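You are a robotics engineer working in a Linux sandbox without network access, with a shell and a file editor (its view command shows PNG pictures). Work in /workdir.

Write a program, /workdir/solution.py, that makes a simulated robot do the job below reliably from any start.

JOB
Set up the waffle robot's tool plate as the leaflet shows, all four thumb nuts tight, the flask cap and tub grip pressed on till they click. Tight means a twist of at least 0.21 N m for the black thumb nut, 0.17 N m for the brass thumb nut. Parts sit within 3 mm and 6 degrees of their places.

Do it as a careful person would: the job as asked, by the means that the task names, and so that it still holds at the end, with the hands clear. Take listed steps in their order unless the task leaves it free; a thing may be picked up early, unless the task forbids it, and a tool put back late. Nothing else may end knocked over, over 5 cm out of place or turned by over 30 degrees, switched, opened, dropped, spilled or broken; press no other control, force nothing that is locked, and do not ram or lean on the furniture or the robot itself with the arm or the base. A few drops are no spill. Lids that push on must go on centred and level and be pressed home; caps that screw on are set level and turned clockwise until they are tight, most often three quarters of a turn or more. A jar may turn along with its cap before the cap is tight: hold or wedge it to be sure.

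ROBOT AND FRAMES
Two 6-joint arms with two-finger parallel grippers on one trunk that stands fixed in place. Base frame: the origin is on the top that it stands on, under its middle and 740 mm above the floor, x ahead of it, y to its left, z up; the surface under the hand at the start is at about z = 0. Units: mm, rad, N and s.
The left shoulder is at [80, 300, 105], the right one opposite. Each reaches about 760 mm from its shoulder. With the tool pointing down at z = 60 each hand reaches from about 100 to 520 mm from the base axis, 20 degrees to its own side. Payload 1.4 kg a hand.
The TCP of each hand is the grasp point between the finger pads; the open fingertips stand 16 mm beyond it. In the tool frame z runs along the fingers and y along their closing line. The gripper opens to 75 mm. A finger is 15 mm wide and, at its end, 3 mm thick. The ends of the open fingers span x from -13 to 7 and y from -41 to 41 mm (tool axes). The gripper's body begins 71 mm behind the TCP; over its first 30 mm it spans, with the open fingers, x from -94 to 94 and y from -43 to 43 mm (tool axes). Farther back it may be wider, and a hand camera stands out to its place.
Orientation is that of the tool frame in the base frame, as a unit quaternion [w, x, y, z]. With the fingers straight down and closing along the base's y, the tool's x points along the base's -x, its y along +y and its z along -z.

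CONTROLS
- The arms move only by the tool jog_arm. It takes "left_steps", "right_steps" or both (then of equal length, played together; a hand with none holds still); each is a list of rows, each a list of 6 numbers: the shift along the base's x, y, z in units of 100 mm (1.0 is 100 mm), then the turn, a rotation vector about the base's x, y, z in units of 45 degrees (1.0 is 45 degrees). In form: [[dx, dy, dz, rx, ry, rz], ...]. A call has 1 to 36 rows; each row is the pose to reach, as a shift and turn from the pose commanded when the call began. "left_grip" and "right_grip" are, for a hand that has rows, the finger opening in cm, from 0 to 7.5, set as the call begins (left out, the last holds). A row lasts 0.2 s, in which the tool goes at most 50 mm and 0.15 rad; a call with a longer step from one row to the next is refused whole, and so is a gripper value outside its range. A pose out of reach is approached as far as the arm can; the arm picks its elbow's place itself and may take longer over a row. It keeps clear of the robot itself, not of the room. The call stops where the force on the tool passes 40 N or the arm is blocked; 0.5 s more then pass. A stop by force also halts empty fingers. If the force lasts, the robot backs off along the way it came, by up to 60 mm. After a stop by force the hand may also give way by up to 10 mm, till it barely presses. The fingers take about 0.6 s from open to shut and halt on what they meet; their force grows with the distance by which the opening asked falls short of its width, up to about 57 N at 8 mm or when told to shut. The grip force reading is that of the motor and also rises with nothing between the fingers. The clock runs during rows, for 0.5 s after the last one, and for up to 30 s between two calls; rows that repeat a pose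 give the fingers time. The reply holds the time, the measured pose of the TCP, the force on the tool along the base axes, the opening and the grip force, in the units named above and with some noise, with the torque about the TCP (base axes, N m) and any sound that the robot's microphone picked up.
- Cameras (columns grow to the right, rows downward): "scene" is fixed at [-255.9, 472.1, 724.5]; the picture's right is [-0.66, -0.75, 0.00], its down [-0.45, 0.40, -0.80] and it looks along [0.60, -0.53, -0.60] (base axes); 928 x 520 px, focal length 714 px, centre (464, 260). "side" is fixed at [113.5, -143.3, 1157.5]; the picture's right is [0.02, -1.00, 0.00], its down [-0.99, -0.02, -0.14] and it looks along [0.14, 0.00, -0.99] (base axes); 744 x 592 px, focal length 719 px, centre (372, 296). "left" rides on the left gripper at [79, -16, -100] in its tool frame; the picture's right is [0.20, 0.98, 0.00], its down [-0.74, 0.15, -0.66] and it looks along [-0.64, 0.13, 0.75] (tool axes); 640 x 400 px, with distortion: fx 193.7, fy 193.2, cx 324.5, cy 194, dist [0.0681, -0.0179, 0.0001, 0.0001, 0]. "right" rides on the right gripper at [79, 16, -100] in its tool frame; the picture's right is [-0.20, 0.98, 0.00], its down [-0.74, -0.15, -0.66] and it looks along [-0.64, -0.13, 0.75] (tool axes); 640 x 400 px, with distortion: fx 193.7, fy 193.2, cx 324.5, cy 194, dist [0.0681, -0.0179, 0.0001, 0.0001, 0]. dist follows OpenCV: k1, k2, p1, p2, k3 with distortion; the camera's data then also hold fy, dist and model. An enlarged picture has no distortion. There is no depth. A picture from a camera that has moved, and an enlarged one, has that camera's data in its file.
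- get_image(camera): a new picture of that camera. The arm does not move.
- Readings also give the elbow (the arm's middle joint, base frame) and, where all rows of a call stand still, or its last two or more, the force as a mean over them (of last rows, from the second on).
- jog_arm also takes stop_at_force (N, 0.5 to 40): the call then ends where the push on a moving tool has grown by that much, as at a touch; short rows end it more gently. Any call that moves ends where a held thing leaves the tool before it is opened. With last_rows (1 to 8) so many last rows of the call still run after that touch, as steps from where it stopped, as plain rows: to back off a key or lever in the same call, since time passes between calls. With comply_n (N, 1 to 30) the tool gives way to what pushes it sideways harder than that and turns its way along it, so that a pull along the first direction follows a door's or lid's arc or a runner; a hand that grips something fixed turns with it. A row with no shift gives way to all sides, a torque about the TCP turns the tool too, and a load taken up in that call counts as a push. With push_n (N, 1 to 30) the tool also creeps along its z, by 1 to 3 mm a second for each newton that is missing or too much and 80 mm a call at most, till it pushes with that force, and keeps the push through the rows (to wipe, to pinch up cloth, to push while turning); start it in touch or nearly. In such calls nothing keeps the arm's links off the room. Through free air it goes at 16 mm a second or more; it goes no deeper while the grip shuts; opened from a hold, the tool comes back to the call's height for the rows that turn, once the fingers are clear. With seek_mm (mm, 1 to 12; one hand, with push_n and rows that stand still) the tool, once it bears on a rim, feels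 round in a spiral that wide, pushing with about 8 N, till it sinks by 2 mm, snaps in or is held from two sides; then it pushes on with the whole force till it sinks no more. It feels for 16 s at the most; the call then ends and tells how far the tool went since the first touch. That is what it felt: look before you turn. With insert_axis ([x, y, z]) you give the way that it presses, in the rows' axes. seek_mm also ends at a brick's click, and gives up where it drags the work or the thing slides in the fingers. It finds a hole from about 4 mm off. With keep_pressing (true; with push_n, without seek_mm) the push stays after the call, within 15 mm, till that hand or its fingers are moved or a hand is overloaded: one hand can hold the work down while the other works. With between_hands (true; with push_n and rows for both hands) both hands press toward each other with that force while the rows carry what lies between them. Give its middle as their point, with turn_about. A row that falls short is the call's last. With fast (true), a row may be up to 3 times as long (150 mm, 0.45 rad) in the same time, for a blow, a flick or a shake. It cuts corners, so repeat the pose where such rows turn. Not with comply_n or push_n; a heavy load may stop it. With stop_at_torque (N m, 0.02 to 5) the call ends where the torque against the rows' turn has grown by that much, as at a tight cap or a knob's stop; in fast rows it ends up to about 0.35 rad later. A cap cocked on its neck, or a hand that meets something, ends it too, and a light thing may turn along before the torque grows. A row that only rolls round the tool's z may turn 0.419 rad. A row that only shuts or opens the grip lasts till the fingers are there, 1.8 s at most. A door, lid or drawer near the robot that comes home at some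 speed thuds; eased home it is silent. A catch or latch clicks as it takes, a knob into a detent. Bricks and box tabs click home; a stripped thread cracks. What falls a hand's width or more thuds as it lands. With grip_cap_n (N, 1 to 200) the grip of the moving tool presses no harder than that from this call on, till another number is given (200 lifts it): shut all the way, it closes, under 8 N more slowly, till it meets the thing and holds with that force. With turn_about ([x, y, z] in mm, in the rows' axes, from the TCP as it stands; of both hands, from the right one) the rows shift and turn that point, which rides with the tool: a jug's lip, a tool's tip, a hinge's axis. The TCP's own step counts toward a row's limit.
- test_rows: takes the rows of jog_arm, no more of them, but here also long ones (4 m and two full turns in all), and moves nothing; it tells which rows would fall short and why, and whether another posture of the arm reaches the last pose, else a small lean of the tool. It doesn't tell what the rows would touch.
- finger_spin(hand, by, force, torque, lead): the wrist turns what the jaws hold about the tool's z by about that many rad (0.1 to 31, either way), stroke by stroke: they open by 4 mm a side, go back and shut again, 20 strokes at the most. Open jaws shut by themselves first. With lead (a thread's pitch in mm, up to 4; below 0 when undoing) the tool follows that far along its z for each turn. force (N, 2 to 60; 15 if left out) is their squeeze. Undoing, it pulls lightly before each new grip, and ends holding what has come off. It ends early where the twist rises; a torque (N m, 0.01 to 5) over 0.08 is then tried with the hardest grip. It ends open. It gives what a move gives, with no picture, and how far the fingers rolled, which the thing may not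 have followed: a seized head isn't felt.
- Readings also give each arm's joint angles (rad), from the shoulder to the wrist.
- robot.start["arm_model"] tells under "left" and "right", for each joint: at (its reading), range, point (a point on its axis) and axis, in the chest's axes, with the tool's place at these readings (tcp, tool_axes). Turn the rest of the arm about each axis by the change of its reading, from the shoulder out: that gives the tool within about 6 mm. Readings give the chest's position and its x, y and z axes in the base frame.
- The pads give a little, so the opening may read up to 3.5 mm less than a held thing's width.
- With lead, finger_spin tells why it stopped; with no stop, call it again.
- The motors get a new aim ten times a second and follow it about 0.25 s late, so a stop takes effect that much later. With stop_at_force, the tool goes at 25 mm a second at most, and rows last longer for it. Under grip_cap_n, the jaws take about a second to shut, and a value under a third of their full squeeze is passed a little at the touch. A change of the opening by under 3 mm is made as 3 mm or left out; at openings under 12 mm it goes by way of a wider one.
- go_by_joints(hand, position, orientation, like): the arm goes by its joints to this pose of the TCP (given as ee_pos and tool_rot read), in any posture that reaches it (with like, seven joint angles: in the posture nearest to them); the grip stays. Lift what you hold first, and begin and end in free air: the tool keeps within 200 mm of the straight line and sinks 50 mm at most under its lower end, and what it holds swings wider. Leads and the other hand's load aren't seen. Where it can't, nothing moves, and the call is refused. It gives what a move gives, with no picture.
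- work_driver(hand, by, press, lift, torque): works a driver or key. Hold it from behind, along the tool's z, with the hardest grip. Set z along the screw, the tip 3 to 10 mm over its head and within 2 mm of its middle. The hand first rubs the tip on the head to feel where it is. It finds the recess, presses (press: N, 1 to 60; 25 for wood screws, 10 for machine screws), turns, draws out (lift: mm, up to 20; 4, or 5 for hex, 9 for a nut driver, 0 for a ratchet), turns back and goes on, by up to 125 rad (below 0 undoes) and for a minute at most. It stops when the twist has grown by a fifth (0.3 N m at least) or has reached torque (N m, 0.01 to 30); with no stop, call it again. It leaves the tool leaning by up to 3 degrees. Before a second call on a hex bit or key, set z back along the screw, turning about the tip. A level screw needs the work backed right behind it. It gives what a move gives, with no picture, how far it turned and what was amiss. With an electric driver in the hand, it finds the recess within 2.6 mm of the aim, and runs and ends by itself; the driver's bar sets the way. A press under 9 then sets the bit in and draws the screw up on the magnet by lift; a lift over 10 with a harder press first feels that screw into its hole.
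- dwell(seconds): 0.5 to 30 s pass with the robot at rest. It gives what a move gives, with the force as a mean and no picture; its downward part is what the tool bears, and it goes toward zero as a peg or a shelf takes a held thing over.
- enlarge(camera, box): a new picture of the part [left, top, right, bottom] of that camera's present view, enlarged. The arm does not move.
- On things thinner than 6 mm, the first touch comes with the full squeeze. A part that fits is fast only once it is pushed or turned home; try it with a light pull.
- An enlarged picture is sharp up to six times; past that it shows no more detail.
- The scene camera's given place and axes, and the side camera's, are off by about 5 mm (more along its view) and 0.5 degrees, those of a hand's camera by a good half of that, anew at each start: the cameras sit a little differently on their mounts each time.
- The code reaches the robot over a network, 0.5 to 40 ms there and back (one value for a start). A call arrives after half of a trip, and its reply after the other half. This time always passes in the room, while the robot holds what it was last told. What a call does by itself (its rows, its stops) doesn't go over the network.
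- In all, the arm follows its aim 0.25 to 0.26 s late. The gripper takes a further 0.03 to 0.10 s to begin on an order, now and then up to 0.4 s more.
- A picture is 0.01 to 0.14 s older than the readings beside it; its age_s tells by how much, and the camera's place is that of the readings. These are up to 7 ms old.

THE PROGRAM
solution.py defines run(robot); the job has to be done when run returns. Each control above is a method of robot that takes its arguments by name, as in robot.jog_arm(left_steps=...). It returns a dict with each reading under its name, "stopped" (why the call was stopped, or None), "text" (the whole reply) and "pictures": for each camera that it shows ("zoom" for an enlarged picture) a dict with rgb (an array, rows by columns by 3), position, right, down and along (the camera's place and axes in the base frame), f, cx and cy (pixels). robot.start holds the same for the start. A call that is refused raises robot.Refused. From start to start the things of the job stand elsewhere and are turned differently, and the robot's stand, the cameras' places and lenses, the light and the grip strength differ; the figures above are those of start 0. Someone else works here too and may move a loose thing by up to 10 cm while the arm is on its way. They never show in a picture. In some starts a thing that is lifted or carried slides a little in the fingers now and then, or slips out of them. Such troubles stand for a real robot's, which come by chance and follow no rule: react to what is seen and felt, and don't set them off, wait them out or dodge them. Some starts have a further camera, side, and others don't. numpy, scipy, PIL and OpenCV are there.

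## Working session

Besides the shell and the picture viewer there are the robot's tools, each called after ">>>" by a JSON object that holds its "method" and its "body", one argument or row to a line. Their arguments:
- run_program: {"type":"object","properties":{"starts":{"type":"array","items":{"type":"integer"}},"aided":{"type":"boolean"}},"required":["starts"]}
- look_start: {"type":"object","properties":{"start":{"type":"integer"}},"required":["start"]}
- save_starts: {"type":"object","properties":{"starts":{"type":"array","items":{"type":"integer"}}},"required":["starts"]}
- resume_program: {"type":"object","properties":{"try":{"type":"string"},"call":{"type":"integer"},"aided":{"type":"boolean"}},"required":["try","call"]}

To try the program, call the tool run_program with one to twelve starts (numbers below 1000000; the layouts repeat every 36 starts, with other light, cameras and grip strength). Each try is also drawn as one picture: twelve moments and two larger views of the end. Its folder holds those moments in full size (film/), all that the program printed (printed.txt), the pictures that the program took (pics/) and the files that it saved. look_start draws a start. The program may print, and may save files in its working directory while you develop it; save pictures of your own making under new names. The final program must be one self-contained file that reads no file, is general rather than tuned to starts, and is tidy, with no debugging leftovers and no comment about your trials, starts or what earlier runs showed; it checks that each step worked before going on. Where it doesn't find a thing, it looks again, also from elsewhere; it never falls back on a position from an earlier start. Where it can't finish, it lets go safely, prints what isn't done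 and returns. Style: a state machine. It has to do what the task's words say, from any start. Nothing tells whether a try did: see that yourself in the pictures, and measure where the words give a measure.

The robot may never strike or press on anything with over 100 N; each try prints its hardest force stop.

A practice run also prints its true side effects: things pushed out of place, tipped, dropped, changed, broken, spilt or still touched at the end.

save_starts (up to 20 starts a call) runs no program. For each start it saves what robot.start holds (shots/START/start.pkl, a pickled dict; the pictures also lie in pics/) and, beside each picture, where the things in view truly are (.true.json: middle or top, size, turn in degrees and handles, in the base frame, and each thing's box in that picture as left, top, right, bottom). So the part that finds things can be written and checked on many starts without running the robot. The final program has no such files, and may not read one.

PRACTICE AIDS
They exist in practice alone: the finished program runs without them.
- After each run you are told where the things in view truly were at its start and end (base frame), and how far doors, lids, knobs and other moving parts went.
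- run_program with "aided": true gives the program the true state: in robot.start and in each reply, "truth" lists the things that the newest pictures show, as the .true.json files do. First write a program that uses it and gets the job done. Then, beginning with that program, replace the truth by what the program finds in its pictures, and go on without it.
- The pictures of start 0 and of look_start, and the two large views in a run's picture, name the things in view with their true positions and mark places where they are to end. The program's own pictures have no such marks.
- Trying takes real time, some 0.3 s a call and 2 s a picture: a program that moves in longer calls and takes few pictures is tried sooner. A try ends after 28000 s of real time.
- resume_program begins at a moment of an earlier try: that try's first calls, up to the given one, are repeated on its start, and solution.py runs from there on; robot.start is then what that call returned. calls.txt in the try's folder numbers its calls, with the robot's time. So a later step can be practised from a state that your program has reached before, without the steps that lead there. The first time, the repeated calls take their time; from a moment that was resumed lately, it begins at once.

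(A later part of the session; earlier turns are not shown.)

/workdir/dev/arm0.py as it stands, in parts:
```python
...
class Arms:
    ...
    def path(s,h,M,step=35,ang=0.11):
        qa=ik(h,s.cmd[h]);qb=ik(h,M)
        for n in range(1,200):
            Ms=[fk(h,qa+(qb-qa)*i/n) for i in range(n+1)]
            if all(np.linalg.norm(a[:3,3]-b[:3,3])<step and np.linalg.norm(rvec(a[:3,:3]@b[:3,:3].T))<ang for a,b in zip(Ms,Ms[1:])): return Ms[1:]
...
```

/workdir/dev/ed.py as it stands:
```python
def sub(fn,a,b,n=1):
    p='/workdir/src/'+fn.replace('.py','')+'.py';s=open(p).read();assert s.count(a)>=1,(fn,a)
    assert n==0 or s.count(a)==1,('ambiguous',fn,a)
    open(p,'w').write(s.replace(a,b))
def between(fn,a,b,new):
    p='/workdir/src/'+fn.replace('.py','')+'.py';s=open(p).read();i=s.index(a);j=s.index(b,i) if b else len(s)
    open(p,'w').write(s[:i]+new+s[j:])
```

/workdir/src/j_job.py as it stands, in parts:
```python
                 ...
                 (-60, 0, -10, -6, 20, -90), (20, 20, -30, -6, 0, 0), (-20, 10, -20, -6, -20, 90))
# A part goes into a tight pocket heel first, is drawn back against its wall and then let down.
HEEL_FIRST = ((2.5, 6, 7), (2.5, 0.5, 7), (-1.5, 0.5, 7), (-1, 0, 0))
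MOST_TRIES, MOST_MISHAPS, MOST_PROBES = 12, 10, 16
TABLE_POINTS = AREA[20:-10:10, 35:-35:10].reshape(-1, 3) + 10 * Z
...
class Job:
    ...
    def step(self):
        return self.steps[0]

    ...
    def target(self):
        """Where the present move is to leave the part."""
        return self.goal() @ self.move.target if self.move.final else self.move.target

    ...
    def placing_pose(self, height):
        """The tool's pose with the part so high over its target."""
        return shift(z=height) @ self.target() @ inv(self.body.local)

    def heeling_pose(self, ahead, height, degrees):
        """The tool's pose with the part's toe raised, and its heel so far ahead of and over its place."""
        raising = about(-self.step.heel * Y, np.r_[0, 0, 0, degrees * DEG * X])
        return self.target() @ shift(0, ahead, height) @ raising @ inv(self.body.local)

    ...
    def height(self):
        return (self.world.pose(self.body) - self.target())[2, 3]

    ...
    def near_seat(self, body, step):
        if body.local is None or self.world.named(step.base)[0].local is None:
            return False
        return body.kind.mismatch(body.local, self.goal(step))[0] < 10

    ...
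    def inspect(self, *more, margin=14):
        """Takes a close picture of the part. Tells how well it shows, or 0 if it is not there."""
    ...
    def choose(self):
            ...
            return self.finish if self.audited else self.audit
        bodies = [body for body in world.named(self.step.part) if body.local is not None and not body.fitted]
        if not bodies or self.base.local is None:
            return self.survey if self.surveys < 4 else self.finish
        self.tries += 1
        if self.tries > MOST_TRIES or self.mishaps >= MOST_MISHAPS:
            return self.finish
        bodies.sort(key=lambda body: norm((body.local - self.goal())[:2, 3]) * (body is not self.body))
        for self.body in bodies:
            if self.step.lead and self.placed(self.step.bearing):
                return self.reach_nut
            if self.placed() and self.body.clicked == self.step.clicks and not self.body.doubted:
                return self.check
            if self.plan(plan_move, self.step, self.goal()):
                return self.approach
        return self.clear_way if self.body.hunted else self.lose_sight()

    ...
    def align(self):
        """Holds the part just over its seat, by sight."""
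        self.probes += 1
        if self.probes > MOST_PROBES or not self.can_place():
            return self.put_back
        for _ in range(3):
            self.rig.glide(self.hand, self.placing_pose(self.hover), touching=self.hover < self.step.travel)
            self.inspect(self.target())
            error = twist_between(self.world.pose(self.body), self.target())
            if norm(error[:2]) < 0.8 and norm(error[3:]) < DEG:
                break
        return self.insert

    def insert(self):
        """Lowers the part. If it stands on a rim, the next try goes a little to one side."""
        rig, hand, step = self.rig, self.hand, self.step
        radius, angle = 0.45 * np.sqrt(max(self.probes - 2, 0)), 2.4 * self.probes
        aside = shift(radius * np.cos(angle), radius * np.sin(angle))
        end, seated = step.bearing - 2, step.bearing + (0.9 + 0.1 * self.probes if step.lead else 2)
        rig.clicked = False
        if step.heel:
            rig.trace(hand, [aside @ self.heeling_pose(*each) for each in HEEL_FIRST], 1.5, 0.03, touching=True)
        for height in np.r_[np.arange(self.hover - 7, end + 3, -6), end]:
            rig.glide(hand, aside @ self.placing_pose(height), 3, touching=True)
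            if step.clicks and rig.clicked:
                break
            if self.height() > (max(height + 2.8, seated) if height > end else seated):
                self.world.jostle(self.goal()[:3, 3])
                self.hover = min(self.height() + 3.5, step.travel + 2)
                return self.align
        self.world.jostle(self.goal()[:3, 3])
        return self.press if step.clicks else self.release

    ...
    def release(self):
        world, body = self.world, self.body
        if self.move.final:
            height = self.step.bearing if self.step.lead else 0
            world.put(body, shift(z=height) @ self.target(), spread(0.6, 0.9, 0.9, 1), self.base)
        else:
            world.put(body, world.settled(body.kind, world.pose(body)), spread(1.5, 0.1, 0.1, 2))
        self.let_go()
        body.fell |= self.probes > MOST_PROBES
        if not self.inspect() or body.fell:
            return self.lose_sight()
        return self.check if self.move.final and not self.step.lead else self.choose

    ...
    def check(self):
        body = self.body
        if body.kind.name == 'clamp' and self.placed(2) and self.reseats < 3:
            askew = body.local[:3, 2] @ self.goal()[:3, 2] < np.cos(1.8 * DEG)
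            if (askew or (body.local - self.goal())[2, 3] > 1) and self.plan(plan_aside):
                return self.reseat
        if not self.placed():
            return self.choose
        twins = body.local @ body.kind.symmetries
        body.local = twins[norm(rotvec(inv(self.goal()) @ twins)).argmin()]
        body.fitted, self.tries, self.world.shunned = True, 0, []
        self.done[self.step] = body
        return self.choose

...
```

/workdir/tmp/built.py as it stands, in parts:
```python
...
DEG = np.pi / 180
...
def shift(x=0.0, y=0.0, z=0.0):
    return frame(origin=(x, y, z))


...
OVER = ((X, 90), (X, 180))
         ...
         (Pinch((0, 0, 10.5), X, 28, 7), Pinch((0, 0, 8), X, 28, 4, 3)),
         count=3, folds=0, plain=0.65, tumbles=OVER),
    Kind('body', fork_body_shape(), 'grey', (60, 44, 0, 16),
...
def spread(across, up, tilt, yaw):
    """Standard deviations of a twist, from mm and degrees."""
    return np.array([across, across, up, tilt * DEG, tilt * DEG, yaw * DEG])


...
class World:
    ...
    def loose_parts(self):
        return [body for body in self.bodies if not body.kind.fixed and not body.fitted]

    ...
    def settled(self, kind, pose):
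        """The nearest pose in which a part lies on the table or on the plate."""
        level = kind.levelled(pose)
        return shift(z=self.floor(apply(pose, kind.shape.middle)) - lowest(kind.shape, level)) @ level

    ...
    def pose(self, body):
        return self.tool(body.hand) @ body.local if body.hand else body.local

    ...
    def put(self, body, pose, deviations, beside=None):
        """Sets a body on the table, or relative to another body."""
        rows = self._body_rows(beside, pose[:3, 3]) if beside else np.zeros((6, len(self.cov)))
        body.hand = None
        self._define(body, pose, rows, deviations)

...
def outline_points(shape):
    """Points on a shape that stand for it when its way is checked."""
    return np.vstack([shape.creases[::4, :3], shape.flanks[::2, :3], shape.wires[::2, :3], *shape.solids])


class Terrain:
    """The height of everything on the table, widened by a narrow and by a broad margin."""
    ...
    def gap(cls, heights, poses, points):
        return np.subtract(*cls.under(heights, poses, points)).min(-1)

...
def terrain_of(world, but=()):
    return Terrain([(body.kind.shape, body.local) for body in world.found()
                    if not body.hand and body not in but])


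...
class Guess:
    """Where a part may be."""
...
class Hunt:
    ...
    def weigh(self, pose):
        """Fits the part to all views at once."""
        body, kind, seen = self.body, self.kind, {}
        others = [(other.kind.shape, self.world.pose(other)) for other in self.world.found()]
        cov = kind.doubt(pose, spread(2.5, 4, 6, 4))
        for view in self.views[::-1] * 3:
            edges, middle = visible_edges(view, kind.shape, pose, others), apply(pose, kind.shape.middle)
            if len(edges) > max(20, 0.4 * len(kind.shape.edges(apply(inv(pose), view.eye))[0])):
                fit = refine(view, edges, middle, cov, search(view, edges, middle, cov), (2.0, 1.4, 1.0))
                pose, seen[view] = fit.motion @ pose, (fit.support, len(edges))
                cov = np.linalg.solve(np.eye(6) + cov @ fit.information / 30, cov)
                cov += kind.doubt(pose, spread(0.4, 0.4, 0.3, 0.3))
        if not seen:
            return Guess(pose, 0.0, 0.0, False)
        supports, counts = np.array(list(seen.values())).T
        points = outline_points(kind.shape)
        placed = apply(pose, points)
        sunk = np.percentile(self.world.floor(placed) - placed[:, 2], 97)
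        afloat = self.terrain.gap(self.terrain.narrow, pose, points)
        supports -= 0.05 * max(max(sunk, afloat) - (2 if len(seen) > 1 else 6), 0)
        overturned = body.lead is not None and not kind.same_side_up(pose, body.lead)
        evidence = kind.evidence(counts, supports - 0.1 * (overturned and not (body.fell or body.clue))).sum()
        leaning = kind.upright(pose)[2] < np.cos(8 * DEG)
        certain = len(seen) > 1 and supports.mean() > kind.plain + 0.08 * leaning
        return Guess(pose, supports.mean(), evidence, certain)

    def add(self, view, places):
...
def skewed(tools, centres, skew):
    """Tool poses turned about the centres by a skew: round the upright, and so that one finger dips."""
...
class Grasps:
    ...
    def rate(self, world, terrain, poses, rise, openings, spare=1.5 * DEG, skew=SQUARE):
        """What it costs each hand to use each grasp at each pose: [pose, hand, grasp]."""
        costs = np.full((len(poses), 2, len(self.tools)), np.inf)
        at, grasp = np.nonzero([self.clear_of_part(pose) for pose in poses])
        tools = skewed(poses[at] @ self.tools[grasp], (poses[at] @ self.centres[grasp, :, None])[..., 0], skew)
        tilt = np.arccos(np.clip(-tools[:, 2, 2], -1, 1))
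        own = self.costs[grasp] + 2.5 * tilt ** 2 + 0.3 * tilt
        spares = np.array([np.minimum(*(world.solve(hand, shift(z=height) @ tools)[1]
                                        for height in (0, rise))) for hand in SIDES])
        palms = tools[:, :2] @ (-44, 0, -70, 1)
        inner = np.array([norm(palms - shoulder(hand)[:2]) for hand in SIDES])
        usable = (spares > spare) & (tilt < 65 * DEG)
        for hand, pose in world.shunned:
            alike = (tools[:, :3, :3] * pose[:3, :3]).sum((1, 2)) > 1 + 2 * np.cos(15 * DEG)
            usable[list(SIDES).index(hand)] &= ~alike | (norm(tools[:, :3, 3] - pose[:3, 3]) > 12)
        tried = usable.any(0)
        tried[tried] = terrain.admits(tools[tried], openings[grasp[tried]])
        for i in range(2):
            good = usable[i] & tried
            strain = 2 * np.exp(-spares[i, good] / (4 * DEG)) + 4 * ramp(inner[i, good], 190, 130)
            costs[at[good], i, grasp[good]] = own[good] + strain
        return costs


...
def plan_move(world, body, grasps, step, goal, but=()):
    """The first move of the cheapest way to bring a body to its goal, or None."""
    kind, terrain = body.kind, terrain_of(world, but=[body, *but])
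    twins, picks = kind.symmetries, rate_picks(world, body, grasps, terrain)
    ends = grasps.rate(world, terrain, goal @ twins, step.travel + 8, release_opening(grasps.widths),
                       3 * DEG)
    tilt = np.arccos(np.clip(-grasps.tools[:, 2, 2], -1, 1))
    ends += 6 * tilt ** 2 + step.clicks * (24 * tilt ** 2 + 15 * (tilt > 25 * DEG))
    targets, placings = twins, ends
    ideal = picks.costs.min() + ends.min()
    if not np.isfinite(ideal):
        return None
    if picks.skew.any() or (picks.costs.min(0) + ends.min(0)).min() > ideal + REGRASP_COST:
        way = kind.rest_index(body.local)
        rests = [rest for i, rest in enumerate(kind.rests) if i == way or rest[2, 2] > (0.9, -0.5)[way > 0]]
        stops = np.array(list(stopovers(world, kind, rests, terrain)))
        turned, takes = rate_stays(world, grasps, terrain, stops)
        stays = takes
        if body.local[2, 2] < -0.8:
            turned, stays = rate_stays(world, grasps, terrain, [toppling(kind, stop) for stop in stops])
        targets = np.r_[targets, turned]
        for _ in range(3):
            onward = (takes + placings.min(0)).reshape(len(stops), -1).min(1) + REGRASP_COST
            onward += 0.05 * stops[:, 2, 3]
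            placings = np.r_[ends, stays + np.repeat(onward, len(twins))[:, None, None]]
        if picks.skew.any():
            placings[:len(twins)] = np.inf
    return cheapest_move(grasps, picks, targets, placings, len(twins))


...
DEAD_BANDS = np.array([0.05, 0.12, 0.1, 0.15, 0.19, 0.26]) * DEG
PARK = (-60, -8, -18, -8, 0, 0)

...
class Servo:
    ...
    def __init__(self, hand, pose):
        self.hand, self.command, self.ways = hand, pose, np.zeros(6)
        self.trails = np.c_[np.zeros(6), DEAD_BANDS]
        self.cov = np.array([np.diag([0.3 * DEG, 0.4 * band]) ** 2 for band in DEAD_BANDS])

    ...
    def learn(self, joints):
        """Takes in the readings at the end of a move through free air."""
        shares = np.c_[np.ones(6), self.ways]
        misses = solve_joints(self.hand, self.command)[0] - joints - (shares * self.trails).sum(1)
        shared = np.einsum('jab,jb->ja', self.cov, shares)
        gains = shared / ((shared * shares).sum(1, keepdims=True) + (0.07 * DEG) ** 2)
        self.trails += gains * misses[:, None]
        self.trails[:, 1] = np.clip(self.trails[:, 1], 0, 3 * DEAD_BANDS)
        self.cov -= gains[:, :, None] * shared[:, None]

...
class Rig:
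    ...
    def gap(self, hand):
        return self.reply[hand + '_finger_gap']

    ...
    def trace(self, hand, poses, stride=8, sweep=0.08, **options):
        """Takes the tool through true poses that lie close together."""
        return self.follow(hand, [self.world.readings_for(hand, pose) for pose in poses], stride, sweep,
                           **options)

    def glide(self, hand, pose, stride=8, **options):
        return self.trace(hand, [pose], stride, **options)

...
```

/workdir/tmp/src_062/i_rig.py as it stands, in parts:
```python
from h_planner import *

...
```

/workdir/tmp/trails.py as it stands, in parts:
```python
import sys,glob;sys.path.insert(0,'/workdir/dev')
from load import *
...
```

```bash
cd /workdir; cat > tmp/e70.py <<'EOF'
import sys;sys.path.insert(0,'/workdir/dev')
from ed import *
# A
sub('j_job','''        body.fitted, self.tries, self.world.shunned = True, 0, []
''','''        body.fitted, body.misses, self.tries, self.world.shunned = True, 0, 0, []
''')
sub('e_parts','count=3, folds=0, plain=0.65, tumbles=OVER)','count=3, folds=0, support=0.45, plain=0.65, tumbles=OVER)')
sub('g_hunt','''        certain = len(seen) > 1 and supports.mean() > kind.plain + 0.08 * leaning
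        return Guess(pose, supports.mean(), evidence, certain)
''','''        bar = kind.plain + 0.08 * leaning - 0.025 * (len(seen) - 2)
        return Guess(pose, supports.mean(), evidence, len(seen) > 1 and supports.mean() > bar)
''')
# B
sub('j_job','''# A part goes into a tight pocket heel first, is drawn back against its wall and then let down.
HEEL_FIRST = ((2.5, 6, 7), (2.5, 0.5, 7), (-1.5, 0.5, 7), (-1, 0, 0))
''','''# A part goes into a tight pocket heel first, is drawn along its floor to the wall and then let down.
HEEL_FIRST = ((3, 6, 9), (3, -2, 9), (-3, -2, 9), (-2.5, -1.5, 0))
''')
sub('j_job','''            rig.trace(hand, [aside @ self.heeling_pose(*each) for each in HEEL_FIRST], 1.5, 0.03, touching=True)
''','''            poses = [aside @ self.heeling_pose(*each) for each in HEEL_FIRST]
            rig.trace(hand, poses, 1.5, 0.03, touching=True)
''')
# C
sub('j_job','''        for self.body in bodies:
''','''        for self.body in [body for body in bodies if self.near_seat(body, self.step)] or bodies:
''')
sub('h_planner','''    if not np.isfinite(ideal):
        return None
''','''    clutter = Terrain([(other.kind.shape, other.local) for other in world.loose_parts()
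                       if other.local is not None and other not in (body, *but)], room=False)
    if not np.isfinite(ideal) or clutter.gap(clutter.bare, goal, outline_points(kind.shape)) < -2:
        return None
''')
sub('h_planner','''        tools = skewed(poses[at] @ self.tools[grasp], (poses[at] @ self.centres[grasp, :, None])[..., 0], skew)
''','''        centres = (poses[at] @ self.centres[grasp, :, None])[..., 0]
        tools = skewed(poses[at] @ self.tools[grasp], centres, skew)
''')
# D
sub('j_job','''        for _ in range(3):
            self.rig.glide(self.hand, self.placing_pose(self.hover), touching=self.hover < self.step.travel)
            self.inspect(self.target())
''','''        for again in range(3):
            self.rig.glide(self.hand, self.placing_pose(self.hover), touching=self.hover < self.step.travel)
            if again and self.height() > self.hover + 4:
                return self.put_back
            self.inspect(self.target())
''')
sub('j_job','''        """Holds the part just over its seat, by sight."""''','''        """Holds the part just over its seat, by sight, unless something keeps it from getting there."""''')
sub('i_rig','''        self.hand, self.command, self.ways = hand, pose, np.zeros(6)
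''','''        self.hand, self.command, self.ways = hand, pose, np.zeros(6)
''')
sub('i_rig','''        self.trails[:, 1] = np.clip(self.trails[:, 1], 0, 3 * DEAD_BANDS)
''','''        self.trails[:, 0] = np.clip(self.trails[:, 0], -MOST_SAG, MOST_SAG)
        self.trails[:, 1] = np.clip(self.trails[:, 1], 0, 3 * DEAD_BANDS)
''')
sub('i_rig','''PARK = (-60''','''MOST_SAG = np.array([0.8, 1.0, 2.0, 1.2, 1.2, 2.0]) * DEG
PARK = (-60''')
# E
sub('j_job','''            world.put(body, world.settled(body.kind, world.pose(body)), spread(1.5, 0.1, 0.1, 2))
''','''            terrain, level = terrain_of(world), world.settled(body.kind, world.pose(body))
            sunk = -terrain.gap(terrain.bare, level, outline_points(body.kind.shape))
            body.fell |= sunk > 2
            world.put(body, shift(z=sunk * (sunk > 2)) @ level, spread(1.5, 0.1, 0.1, 2))
''')
EOF
python3 tmp/e70.py; python3 dev/build.py; awk 'length>110' tmp/built.py; grep -n "def abandon" -A8 src/j_job.py
```

```text
/workdir/tmp/built.py 3044 lines
535:    def abandon(self):
536-        """When the arms can no longer be led, lets go where they are."""
537-        still = {f'{hand}_steps': [[0] * 6] * 4 for hand in SIDES}
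538-        self.rig.robot.jog_arm(left_grip=OPEN / 10, right_grip=OPEN / 10, **still)
539-        return self.report
540-
541-    def report(self):
542-        undone = ', '.join(step.label for step in self.steps)
543-        print(f'Not done: {undone}.' if undone else 'The plate is set up.')
```

```bash
cd /workdir && ls src dev tmp | head -120 && wc -l src/*.py && cat dev/cfg.json
```

```text
dev:
__pycache__
arm0.py
build.py
cal0.py
cfg.json
data.py
ed.py
fing0.py
fing1.py
fit0.py
fit1.py
fixlead.py
hand0.py
hooks.py
kin.py
load.py
mod0.py
rect.py
replay.py
selfcol.py
twist.py
vis.py

src:
__pycache__
a_geometry.py
b_kinematics.py
c_shapes.py
d_views.py
e_parts.py
f_world.py
f_world2.py
g_finder.py
g_hunt.py
h_planner.py
i_rig.py
j_job.py

tmp:
a.jpg
a.png
ats.py
b.png
bp.py
built.py
chk.py
cover.py
cover2.py
devsol.py
e.py
e1.py
e2.py
e60.py
e61.py
e62.py
e63.py
e64.py
e65.py
e66.py
e67.py
e68.py
e69.py
e70.py
f1.pkl
f2.pkl
fallback_042.py
fit0.pkl
fit1.pkl
fr.png
fr.py
fr2.py
fr3.py
fr_left.pkl
fr_right.pkl
fv_right.pkl
g.py
gripv.pkl
h14.txt
hand_0.pkl
hand_14.pkl
ins.py
jointfit.py
k.py
l.py
l.txt
l2.txt
lay.py
layouts.pkl
leaf.png
leaf.py
lg.sh
m.png
m.py
mc.py
mc2.py
mcreg.py
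mem.py
mem2.py
miss.py
mnt.py
mnt2.py
mont.py
o.jpg
o.png
o2.jpg
orb2.py
orbit.py
p.py
p0.txt
p1.txt
pa.txt
paint.py
paint0.pkl
paint1.pkl
paint2.py
pb.txt
presses.py
q.py
r.py
    90 src/a_geometry.py
    87 src/b_kinematics.py
   367 src/c_shapes.py
   277 src/d_views.py
   197 src/e_parts.py
   369 src/f_world.py
   108 src/f_world2.py
   261 src/g_finder.py
   117 src/g_hunt.py
   341 src/h_planner.py
   283 src/i_rig.py
   547 src/j_job.py
  3044 total
{"keep":0}
```

```bash
cd /workdir && cat src/j_job.py
```

```text
from i_rig import *

# --------------------------------------------------------------------------------------- job

# Postures (of the right arm, in degrees) from which the hand's camera looks down on the table.
LOOKOUTS = ((25, 0, -10, -6, 20, -90), (15, 10, -20, -6, -20, 90), (-30, 0, -10, -6, -20, 90),
            (5, -14, 0, -6, 0, 0))
MORE_LOOKOUTS = ((55, 10, -20, -6, 0, 0), (-20, 15, -25, -6, 0, 0), (-65, 0, -10, -6, 0, 0),
                 (-60, 0, -10, -6, -20, 90), (50, 0, -10, -6, -20, 90), (50, 0, -10, -6, 20, -90),
                 (-60, 0, -10, -6, 20, -90), (20, 20, -30, -6, 0, 0), (-20, 10, -20, -6, -20, 90))
# A part goes into a tight pocket heel first, is drawn along its floor to the wall and then let down.
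HEEL_FIRST = ((3, 6, 9), (3, -2, 9), (-3, -2, 9), (-2.5, -1.5, 0))
MOST_TRIES, MOST_MISHAPS, MOST_PROBES = 12, 10, 16
TABLE_POINTS = AREA[20:-10:10, 35:-35:10].reshape(-1, 3) + 10 * Z


def corners_of(shape, pose, margin):
    points = apply(pose, np.vstack(shape.solids))
    return (points[:, None] + margin * np.r_[np.eye(3), -np.eye(3)]).reshape(-1, 3)


class Job:
    """The state machine. Each state is a method that returns the next one."""

    def __init__(self, robot):
        self.rig = Rig(robot)
        self.world = self.rig.world
        self.done, self.audited = {}, False
        self.grasps = {kind: Grasps(kind) for kind in KINDS.values() if kind.pinches}
        self.body = self.hand = self.move = self.stroke = self.view = None
        self.refuge = None  # the tool's pose in which the held part can be left if things go wrong
        self.tries = self.surveys = self.mishaps = self.reseats = self.probes = self.strokes = 0
        self.hover, self.drags = 0.0, []
        self.places = PLACES  # all but those where a guess has come to nothing

    def run(self):
        state = self.survey
        while state:
            try:
                state = state()
            except Slipped:
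                state = self.lose_load
            except (Blocked, self.rig.robot.Refused):
                self.mishaps += 1
                state = self.back_off if self.mishaps < MOST_MISHAPS + 4 else self.abandon

    # -- what the states share

    @property
    def steps(self):
        return [step for step in STEPS if step not in self.done]

    @property
    def step(self):
        return self.steps[0]

    @property
    def base(self):
        return self.world.named(self.step.base)[0]

    def goal(self, step=None):
        step = step or self.step
        return self.world.named(step.base)[0].local @ shift(*step.seat)

    def target(self):
        """Where the present move is to leave the part."""
        return self.goal() @ self.move.target if self.move.final else self.move.target

    def grasp_pose(self, height=0.0):
        """The tool's pose in the grasp, shifted so that from this height it meets a leaning part squarely."""
        pose, move = self.body.local, self.move
        lean = self.body.kind.upright(pose)[:2] * min(height, 25)
        return shift(*lean) @ skewed(pose @ move.grasp, pose @ move.centre, move.skew)

    def placing_pose(self, height):
        """The tool's pose with the part so high over its target."""
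        return shift(z=height) @ self.target() @ inv(self.body.local)

    def heeling_pose(self, ahead, height, degrees):
        """The tool's pose with the part's toe raised, and its heel so far ahead of and over its place."""
        raising = about(-self.step.heel * Y, np.r_[0, 0, 0, degrees * DEG * X])
        return self.target() @ shift(0, ahead, height) @ raising @ inv(self.body.local)

    def can_place(self):
        """Whether the part can still be set down, as it now sits between the fingers."""
        tool, terrain = self.placing_pose(0), terrain_of(self.world)
        return (self.world.solve(self.hand, tool)[1] > 0
                and terrain.gap(terrain.bare, tool, np.r_[BODY_POINTS, fingers_at(self.move.width + 3)]) > -1)

    def height(self):
        return (self.world.pose(self.body) - self.target())[2, 3]

    def placed(self, height=0.0):
        """Whether the part is in its place, or at most so high over it. A click outweighs the sight."""
        body = self.body
        if body.clicked:
            return self.near_seat(body, self.step)
        return body.kind.sits(body.local, self.goal(), height + min(0.25 * (self.tries - 1), 1))

    def near_seat(self, body, step):
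        if body.local is None or self.world.named(step.base)[0].local is None:
            return False
        return body.kind.mismatch(body.local, self.goal(step))[0] < 10

    def plan(self, planner, *terms):
        """Finds a move for the part whose two ends the robot says it can reach."""
        world, body = self.world, self.body
        for _ in range(30):
            self.move = planner(world, body, self.grasps[body.kind], *terms)
            if not self.move:
                break
            self.hand, body.local = self.move.hand, body.local @ self.move.twin
            ends = self.grasp_pose(), self.target() @ self.move.grasp
            barred = [(self.hand, pose) for pose in ends if not self.rig.reaches(self.hand, pose)]
            if not barred:
                return True
            world.shunned += barred
        return False

    def on_nut(self):
        """The tool's poses in a stroke on the nut."""
        return shift(*self.goal()[:2, 3], self.body.local[2, 3]) @ self.stroke

    def turn_back(self):
        """Lets go of the nut, returns to the stroke's start and sees how far down it is."""
        poses, tool = self.on_nut(), self.world.tool(self.hand)
        nearest = norm(rotvec(inv(tool) @ poses)).argmin()
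        self.rig.trace(self.hand, poses[nearest::-1], 8, 0.38, opening=self.body.kind.core[0] + 12, fast=True)
        self.world.loosen(self.body, spread(0.05, 0.4, 0.05, 0))
        self.world.jostle(self.goal()[:3, 3])
        self.inspect()

    def ease_back(self, pose):
        """Turns a tight nut back from a tool pose until what it has dragged along is straight again."""
        for angle in np.array([3, 5, 6.5, 8]) * DEG:
            back = about(self.goal()[:3, 3], np.r_[0, 0, 0, angle * Z])
            self.rig.glide(self.hand, back @ pose, touching=True)
            if self.rig.reply[self.hand + '_moment'][2] < -0.14:
                break

    def view_from(self, camera, points=TABLE_POINTS):
        """A sharp view of as many of the points as a camera sees well."""
        if camera not in SIDES:
            return self.rig.look(camera, points, 1.25 * norm(self.rig.lenses[camera]['position'] - 330 * X))
        local = apply(inv(self.world.tool(camera) @ self.world.mount(camera)), points)
        return self.rig.look(camera, points[(norm(local) < 570) & (local[:, 1] < 0.4 * local[:, 2])], 500)

    def look_round(self, camera, bar):
        """Looks for all missing parts. From the second survey on, they may lie any way."""
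        view = self.view_from(camera)
        if view:
            scan(self.world, view, bar)
            for body in self.world.missing():
                if self.surveys > 1 and not body.kind.fixed and (body.lead is None or body.clue):
                    guess = Hunt(self.world, body).add(view, self.places)
                    if guess and guess.support > body.kind.plain and guess.evidence > body.clue:
                        body.lead, body.clue = guess.pose, guess.evidence

    def hunt_for(self, body):
        """Looks from several sides round the place from which a part has gone."""
        likely = [body.lead]
        if self.steps and body.kind.name == self.step.part and self.base.local is not None:
            likely.append(shift(z=self.step.bearing) @ self.goal())
        hunt = Hunt(self.world, body, likely)
        point = middle = apply(body.lead, body.kind.shape.middle)
        for _ in range(7):
            hand = self.rig.look_out(point, [view.eye for view in hunt.views])
            view = self.view_from(hand, TABLE_POINTS[norm((TABLE_POINTS - point)[:, :2]) < 230])
            if view:
                self.world.observe(view)
                guess = hunt.add(view, PLACES[norm((PLACES - middle)[:, :2]) < 230])
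                if guess and guess.certain:
                    hunt.enter(view, guess.pose)
                    break
                point = apply(guess.pose, body.kind.shape.middle) if guess else middle
        if body.clue and body.local is None:
            self.places = self.places[norm((self.places - middle)[:, :2]) > 60]
        body.lead, body.clue = None, 0.0

    def inspect(self, *more, margin=14):
        """Takes a close picture of the part. Tells how well it shows, or 0 if it is not there."""
        body = self.body
        points = [corners_of(body.kind.shape, pose, margin) for pose in (self.world.pose(body), *more)]
        self.view = self.rig.look(self.hand, np.vstack(points))
        support = self.world.observe(self.view).get(body, 0.0) if self.view else 0.0
        body.sure |= support >= body.kind.support
        return support * (support >= body.kind.support)

    def let_go(self):
        """Opens the fingers a little and lifts them off the part."""
        self.rig.open(self.hand, release_opening(self.move.width))
        self.rig.rise(self.hand, 28, touching=True)

    def lose_sight(self):
        self.world.forget(self.body)
        return self.search

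    # -- the states

    def survey(self):
        rig, world = self.rig, self.world
        self.surveys += 1
        for hand in SIDES:
            rig.park(hand)
        for camera in rig.fixed_cameras:
            self.look_round(camera, 1.4)
        for lookouts, bar in ((LOOKOUTS, 1.4), (MORE_LOOKOUTS, 1.3)):
            for hand in SIDES:
                for count, lookout in enumerate(lookouts):
                    if world.missing() or self.surveys == 1 and lookouts is LOOKOUTS and count < 3:
                        rig.swing(hand, posture(hand, lookout))
                        self.look_round(hand, bar)
        return self.choose

    def search(self):
        for body in self.world.missing():
            if body.lead is not None:
                self.hunt_for(body)
        return self.choose

    def choose(self):
        """Plans the next move of the leaflet's first step that is not done, or is done no longer."""
        world = self.world
        for body in world.found():
            if body.misses >= 2 + body.fitted and not body.kind.fixed and not body.pinned:
                world.forget(body)
        if any(body.lead is not None for body in world.missing()):
            return self.search
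        for step, body in list(self.done.items()):
            body.fitted = self.near_seat(body, step)
            body.pinned = body.fitted and any(step.part in other.pins for other in self.done)
            if not body.fitted:
                del self.done[step]
        if not self.steps:
            return self.finish if self.audited else self.audit
        bodies = [body for body in world.named(self.step.part) if body.local is not None and not body.fitted]
        if not bodies or self.base.local is None:
            return self.survey if self.surveys < 4 else self.finish
        self.tries += 1
        if self.tries > MOST_TRIES or self.mishaps >= MOST_MISHAPS:
            return self.finish
        bodies.sort(key=lambda body: norm((body.local - self.goal())[:2, 3]) * (body is not self.body))
        for self.body in [body for body in bodies if self.near_seat(body, self.step)] or bodies:
            if self.step.lead and self.placed(self.step.bearing):
                return self.reach_nut
            if self.placed() and self.body.clicked == self.step.clicks and not self.body.doubted:
                return self.check
            if self.plan(plan_move, self.step, self.goal()):
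                return self.approach
        return self.clear_way if self.body.hunted else self.lose_sight()

    def clear_way(self):
        """Sets aside a loose part that is in the way."""
        body = self.body
        for self.body in in_the_way(self.world, body, self.grasps[body.kind], self.step, self.goal()):
            if self.plan(plan_aside):
                return self.approach
        self.body = body
        return self.shove

    def shove(self):
        """Pushes a part that cannot be gripped where it lies to a better place."""
        rig, body, planned = self.rig, self.body, self.body.local
        for self.hand, poses, way in plan_shoves(self.world, body, self.grasps[body.kind])[:200]:
            if rig.reaches(self.hand, *poses) and rig.reaches(self.hand, poses[0]):
                break
        else:
            self.tries += 2
            return self.lose_sight()
        rig.travel(self.hand, poses[0], 40, tallest(self.world.loose_parts()))
        rig.open(self.hand, FORK)
        self.inspect(margin=40)
        poses = shift(*(body.local - planned)[:2, 3]) @ poses
        rig.descend(self.hand, poses[0], 0)
        rig.trace(self.hand, poses, 5, touching=True)
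        rig.trace(self.hand, poses[::-1], touching=True)
        rig.rise(self.hand, 40, touching=True)
        body.local = shift(*way) @ body.local
        return self.lose_sight()

    def approach(self):
        """Comes down on the part in stages, looking each time whether it still lies as planned."""
        rig, hand, body, planned = self.rig, self.hand, self.body, self.body.local
        floor = tallest(self.world.loose_parts())
        top = apply(body.local, np.vstack(body.kind.shape.solids))[:, 2].max()
        low = np.clip(top + 25 - self.grasp_pose()[2, 3], 30, 60)
        high = max(floor + 32 - self.grasp_pose()[2, 3], low)
        rig.travel(hand, self.grasp_pose(high), high, floor)
        rig.open(hand, self.move.opening)
        self.world.loosen(body, spread(0.3, 0, 0, 0.5))
        supports = []
        for height, margin in ((high, 60), (low, 14), (10, 14))[int(high < low + 25):]:
            if height < high:
                rig.descend(hand, self.grasp_pose(height), height)
            supports.append(self.inspect(margin=margin))
            if not supports[-1]:
                return self.lose_sight()
            if (body.kind.reversible or body.hunted) and height < high:
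                body.local = right_way_round(self.world, self.view, body)
            distance, angle = body.kind.mismatch(body.local, planned)
            if distance > 6 or angle > 6 * DEG:
                return self.choose
        if body.hunted or max(supports) >= body.kind.plain:
            return self.grasp
        rig.rise(hand, 28)
        return self.lose_sight()

    def grasp(self):
        rig, hand, body, move = self.rig, self.hand, self.body, self.move
        rig.settle(hand, shift(z=4) @ self.grasp_pose(4), 0.8)
        rig.glide(hand, self.grasp_pose(), touching=True)
        rig.shut(hand, body.kind.squeeze)
        if not move.width - 4.5 < rig.gap(hand) < move.width + 2 + 30 * norm(move.skew):
            rig.open(hand, move.opening)
            rig.rise(hand, 28, touching=True)
            return self.lose_sight()
        tool = self.refuge = self.world.tool(hand)
        pose, centre = body.local, (body.local @ move.centre)[:3]
        closing = (pose @ move.grasp)[:3, 1]
        squeezed = np.r_[tool[:3, 1] * ((tool[:3, 3] - centre) @ tool[:3, 1]), np.cross(closing, tool[:3, 1])]
        doubt = np.r_[0.4, 0.3, 0.3, np.array([0.6, 1, 0.6]) * DEG + norm(move.skew) / 2]
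        self.world.take(body, hand, about(centre, squeezed) @ pose, doubt)
        body.width, self.probes = move.width, 0
        rig.rise(hand, 8)
        self.inspect()
        return self.carry

    def carry(self):
        travel = self.step.travel if self.move.final else 0
        self.rig.travel(self.hand, self.placing_pose(travel + 5), 8)
        if not self.move.final:
            self.refuge = self.placing_pose(0)
        self.world.loosen(self.body, spread(0.15, 0.15, 0.3, 0.3))
        if not self.inspect(self.target()):
            self.world.loosen(self.body, np.r_[4, 0.5, 4, 2 * DEG, 12 * DEG, 2 * DEG])
            if not self.inspect(margin=30):
                return self.put_back
        if not self.can_place():
            return self.put_back
        self.hover = travel + 2
        return self.align if self.move.final else self.set_down

    def set_down(self):
        self.rig.glide(self.hand, self.placing_pose(4))
        self.rig.glide(self.hand, self.placing_pose(-0.5), 2, touching=True)
        return self.release

    def put_back(self):
        """Sets the part down in a safe place, feeling for the touch, as it may hang any way."""
        rig, world, hand, body = self.rig, self.world, self.hand, self.body
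        sunk = world.floor(self.refuge[:3, 3]) - lowest(body.kind.shape, self.refuge @ body.local)
        tool = shift(z=max(sunk, 0)) @ self.refuge
        body.sway = 90 * DEG
        above = 10 + world.floor(tool[:3, 3]) - apply(tool, swung(body))[:, 2].min()
        rig.travel(hand, tool, above)
        for height in np.linspace(above, 0, int(above / 8) + 2)[1:]:
            rig.descend(hand, tool, height, touching=True)
            if (world.tool(hand) - tool)[2, 3] > height + 8:
                body.fell = True
                break
        self.move.final = False
        return self.release

    def align(self):
        """Holds the part just over its seat, by sight, unless something keeps it from getting there."""
        self.probes += 1
        if self.probes > MOST_PROBES or not self.can_place():
            return self.put_back
        for again in range(3):
            self.rig.glide(self.hand, self.placing_pose(self.hover), touching=self.hover < self.step.travel)
            if again and self.height() > self.hover + 4:
                return self.put_back
            self.inspect(self.target())
            error = twist_between(self.world.pose(self.body), self.target())
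            if norm(error[:2]) < 0.8 and norm(error[3:]) < DEG:
                break
        return self.insert

    def insert(self):
        """Lowers the part. If it stands on a rim, the next try goes a little to one side."""
        rig, hand, step = self.rig, self.hand, self.step
        radius, angle = 0.45 * np.sqrt(max(self.probes - 2, 0)), 2.4 * self.probes
        aside = shift(radius * np.cos(angle), radius * np.sin(angle))
        end, seated = step.bearing - 2, step.bearing + (0.9 + 0.1 * self.probes if step.lead else 2)
        rig.clicked = False
        if step.heel:
            poses = [aside @ self.heeling_pose(*each) for each in HEEL_FIRST]
            rig.trace(hand, poses, 1.5, 0.03, touching=True)
        for height in np.r_[np.arange(self.hover - 7, end + 3, -6), end]:
            rig.glide(hand, aside @ self.placing_pose(height), 3, touching=True)
            if step.clicks and rig.clicked:
                break
            if self.height() > (max(height + 2.8, seated) if height > end else seated):
                self.world.jostle(self.goal()[:3, 3])
                self.hover = min(self.height() + 3.5, step.travel + 2)
                return self.align
        self.world.jostle(self.goal()[:3, 3])
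        return self.press if step.clicks else self.release

    def press(self):
        """Pushes harder and harder until the click, making up for how the arm gives way sideways."""
        rig, hand = self.rig, self.hand
        start = aim = self.world.tool(hand)
        for _ in range(6):
            if not rig.clicked:
                drift = twist_between(self.world.tool(hand), start) * (1, 1, 0, 1, 1, 0)
                aim = shift(z=-3) @ nudged(aim, drift)
                rig.glide(hand, aim, 2, touching=True)
        rig.glide(hand, self.placing_pose(self.height()), 3, touching=True)
        if rig.clicked:
            self.body.clicked = True
            return self.release
        self.hover = self.step.travel + 2
        return self.align

    def release(self):
        world, body = self.world, self.body
        if self.move.final:
            height = self.step.bearing if self.step.lead else 0
            world.put(body, shift(z=height) @ self.target(), spread(0.6, 0.9, 0.9, 1), self.base)
        else:
            terrain, level = terrain_of(world), world.settled(body.kind, world.pose(body))
            sunk = -terrain.gap(terrain.bare, level, outline_points(body.kind.shape))
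            body.fell |= sunk > 2
            world.put(body, shift(z=sunk * (sunk > 2)) @ level, spread(1.5, 0.1, 0.1, 2))
        self.let_go()
        body.fell |= self.probes > MOST_PROBES
        if not self.inspect() or body.fell:
            return self.lose_sight()
        return self.check if self.move.final and not self.step.lead else self.choose

    def reach_nut(self):
        rig, body = self.rig, self.body
        self.hand, self.stroke = plan_stroke(self.world, body, self.goal()[:3, 3])
        rig.travel(self.hand, self.on_nut()[0], 25)
        rig.open(self.hand, body.kind.core[0] + 12)
        self.inspect()
        rig.settle(self.hand, self.on_nut()[0], 1.5)
        self.strokes, self.drags = 0, []
        return self.run_down

    def run_down(self):
        """One stroke with a light grip, which ends where the nut begins to bear."""
        rig, hand, body = self.rig, self.hand, self.body
        self.strokes += 1
        if self.strokes > 20 or (body.local - self.goal())[2, 3] < -3:
            rig.rise(hand, 28, touching=True)
            return self.lose_sight()
        drops = np.arange(len(self.stroke)) * self.step.lead / 72
        poses = [shift(z=-drop) @ pose for drop, pose in zip(drops, self.on_nut())]
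        free = rig.trace(hand, poses, 8, 0.38, touching=True, opening=0, grip_cap_n=26, stop_at_torque=0.1,
                         fast=True)
        drag = rig.reply[hand + '_moment'][2]
        if free:
            body.local = shift(z=-drops[-1]) @ body.local
            self.drags.append(drag)
        self.turn_back()
        return self.run_down if free and drag < np.median(self.drags) + 0.1 else self.tighten

    def tighten(self):
        """Turns the nut in small steps with a firm grip until the twist is well over its mark."""
        rig, hand, twists = self.rig, self.hand, [0, 0]
        rig.shut(hand, self.body.kind.squeeze)
        for pose in self.on_nut()[1:15]:
            rig.glide(hand, pose, touching=True)
            twists.append(rig.reply[hand + '_moment'][2] - np.median(self.drags or [0.1]))
            if min(twists[-2:]) > max(1.5 * self.step.twist, 0.28):
                break
        if min(twists[-2:]) < 1.25 * self.step.twist:
            self.turn_back()
            return self.run_down
        if self.base.kind.play:
            self.ease_back(pose)
        rig.open(hand, self.body.kind.core[0] + 12)
        rig.rise(hand, 28)
        self.world.jostle(self.goal()[:3, 3])
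        self.inspect()
        return self.check

    def check(self):
        body = self.body
        if body.kind.name == 'clamp' and self.placed(2) and self.reseats < 3:
            askew = body.local[:3, 2] @ self.goal()[:3, 2] < np.cos(1.8 * DEG)
            if (askew or (body.local - self.goal())[2, 3] > 1) and self.plan(plan_aside):
                return self.reseat
        if not self.placed():
            return self.choose
        twins = body.local @ body.kind.symmetries
        body.local = twins[norm(rotvec(inv(self.goal()) @ twins)).argmin()]
        body.fitted, body.misses, self.tries, self.world.shunned = True, 0, 0, []
        self.done[self.step] = body
        return self.choose

    def reseat(self):
        """A clamp that sits askew or high lies on a skewer that is not home. Both are set in anew."""
        self.reseats += 1
        for step in [step for step in self.done if step.part == 'skewer']:
            skewer = self.done.pop(step)
            skewer.fitted, skewer.doubted = False, True
        return self.approach

    def audit(self):
        """Looks the whole plate over once more."""
        plate = self.world.named('plate')[0].local
        points = apply(plate, grid(range(-170, 171, 20), range(-100, 101, 20), (0, 110)))
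        self.audited = True
        for along in (-100, 0, 100):
            view = self.view_from(self.rig.look_out(apply(plate, (along, 0, 40))), points)
            if view:
                self.world.observe(view)
        return self.choose

    def lose_load(self):
        self.world.forget(self.body)
        self.rig.open(self.hand, OPEN)
        self.rig.rise(self.hand, 30, touching=True)
        return self.search

    def back_off(self):
        """After an unforeseen touch or a refused move, goes up and takes stock."""
        hand = self.rig.moving
        if hand == self.hand:
            self.world.shunned.append((hand, self.rig.goal))
        self.rig.rise(hand, 30, touching=True)
        if self.rig.load(hand):
            return self.put_back
        self.look_round(hand, 1.4)
        return self.choose

    def finish(self):
        for hand in SIDES:
            self.rig.park(hand)
        return self.report

    def abandon(self):
        """When the arms can no longer be led, lets go where they are."""
        still = {f'{hand}_steps': [[0] * 6] * 4 for hand in SIDES}
        self.rig.robot.jog_arm(left_grip=OPEN / 10, right_grip=OPEN / 10, **still)
        return self.report

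    def report(self):
        undone = ', '.join(step.label for step in self.steps)
        print(f'Not done: {undone}.' if undone else 'The plate is set up.')


def run(robot):
    Job(robot).run()
```

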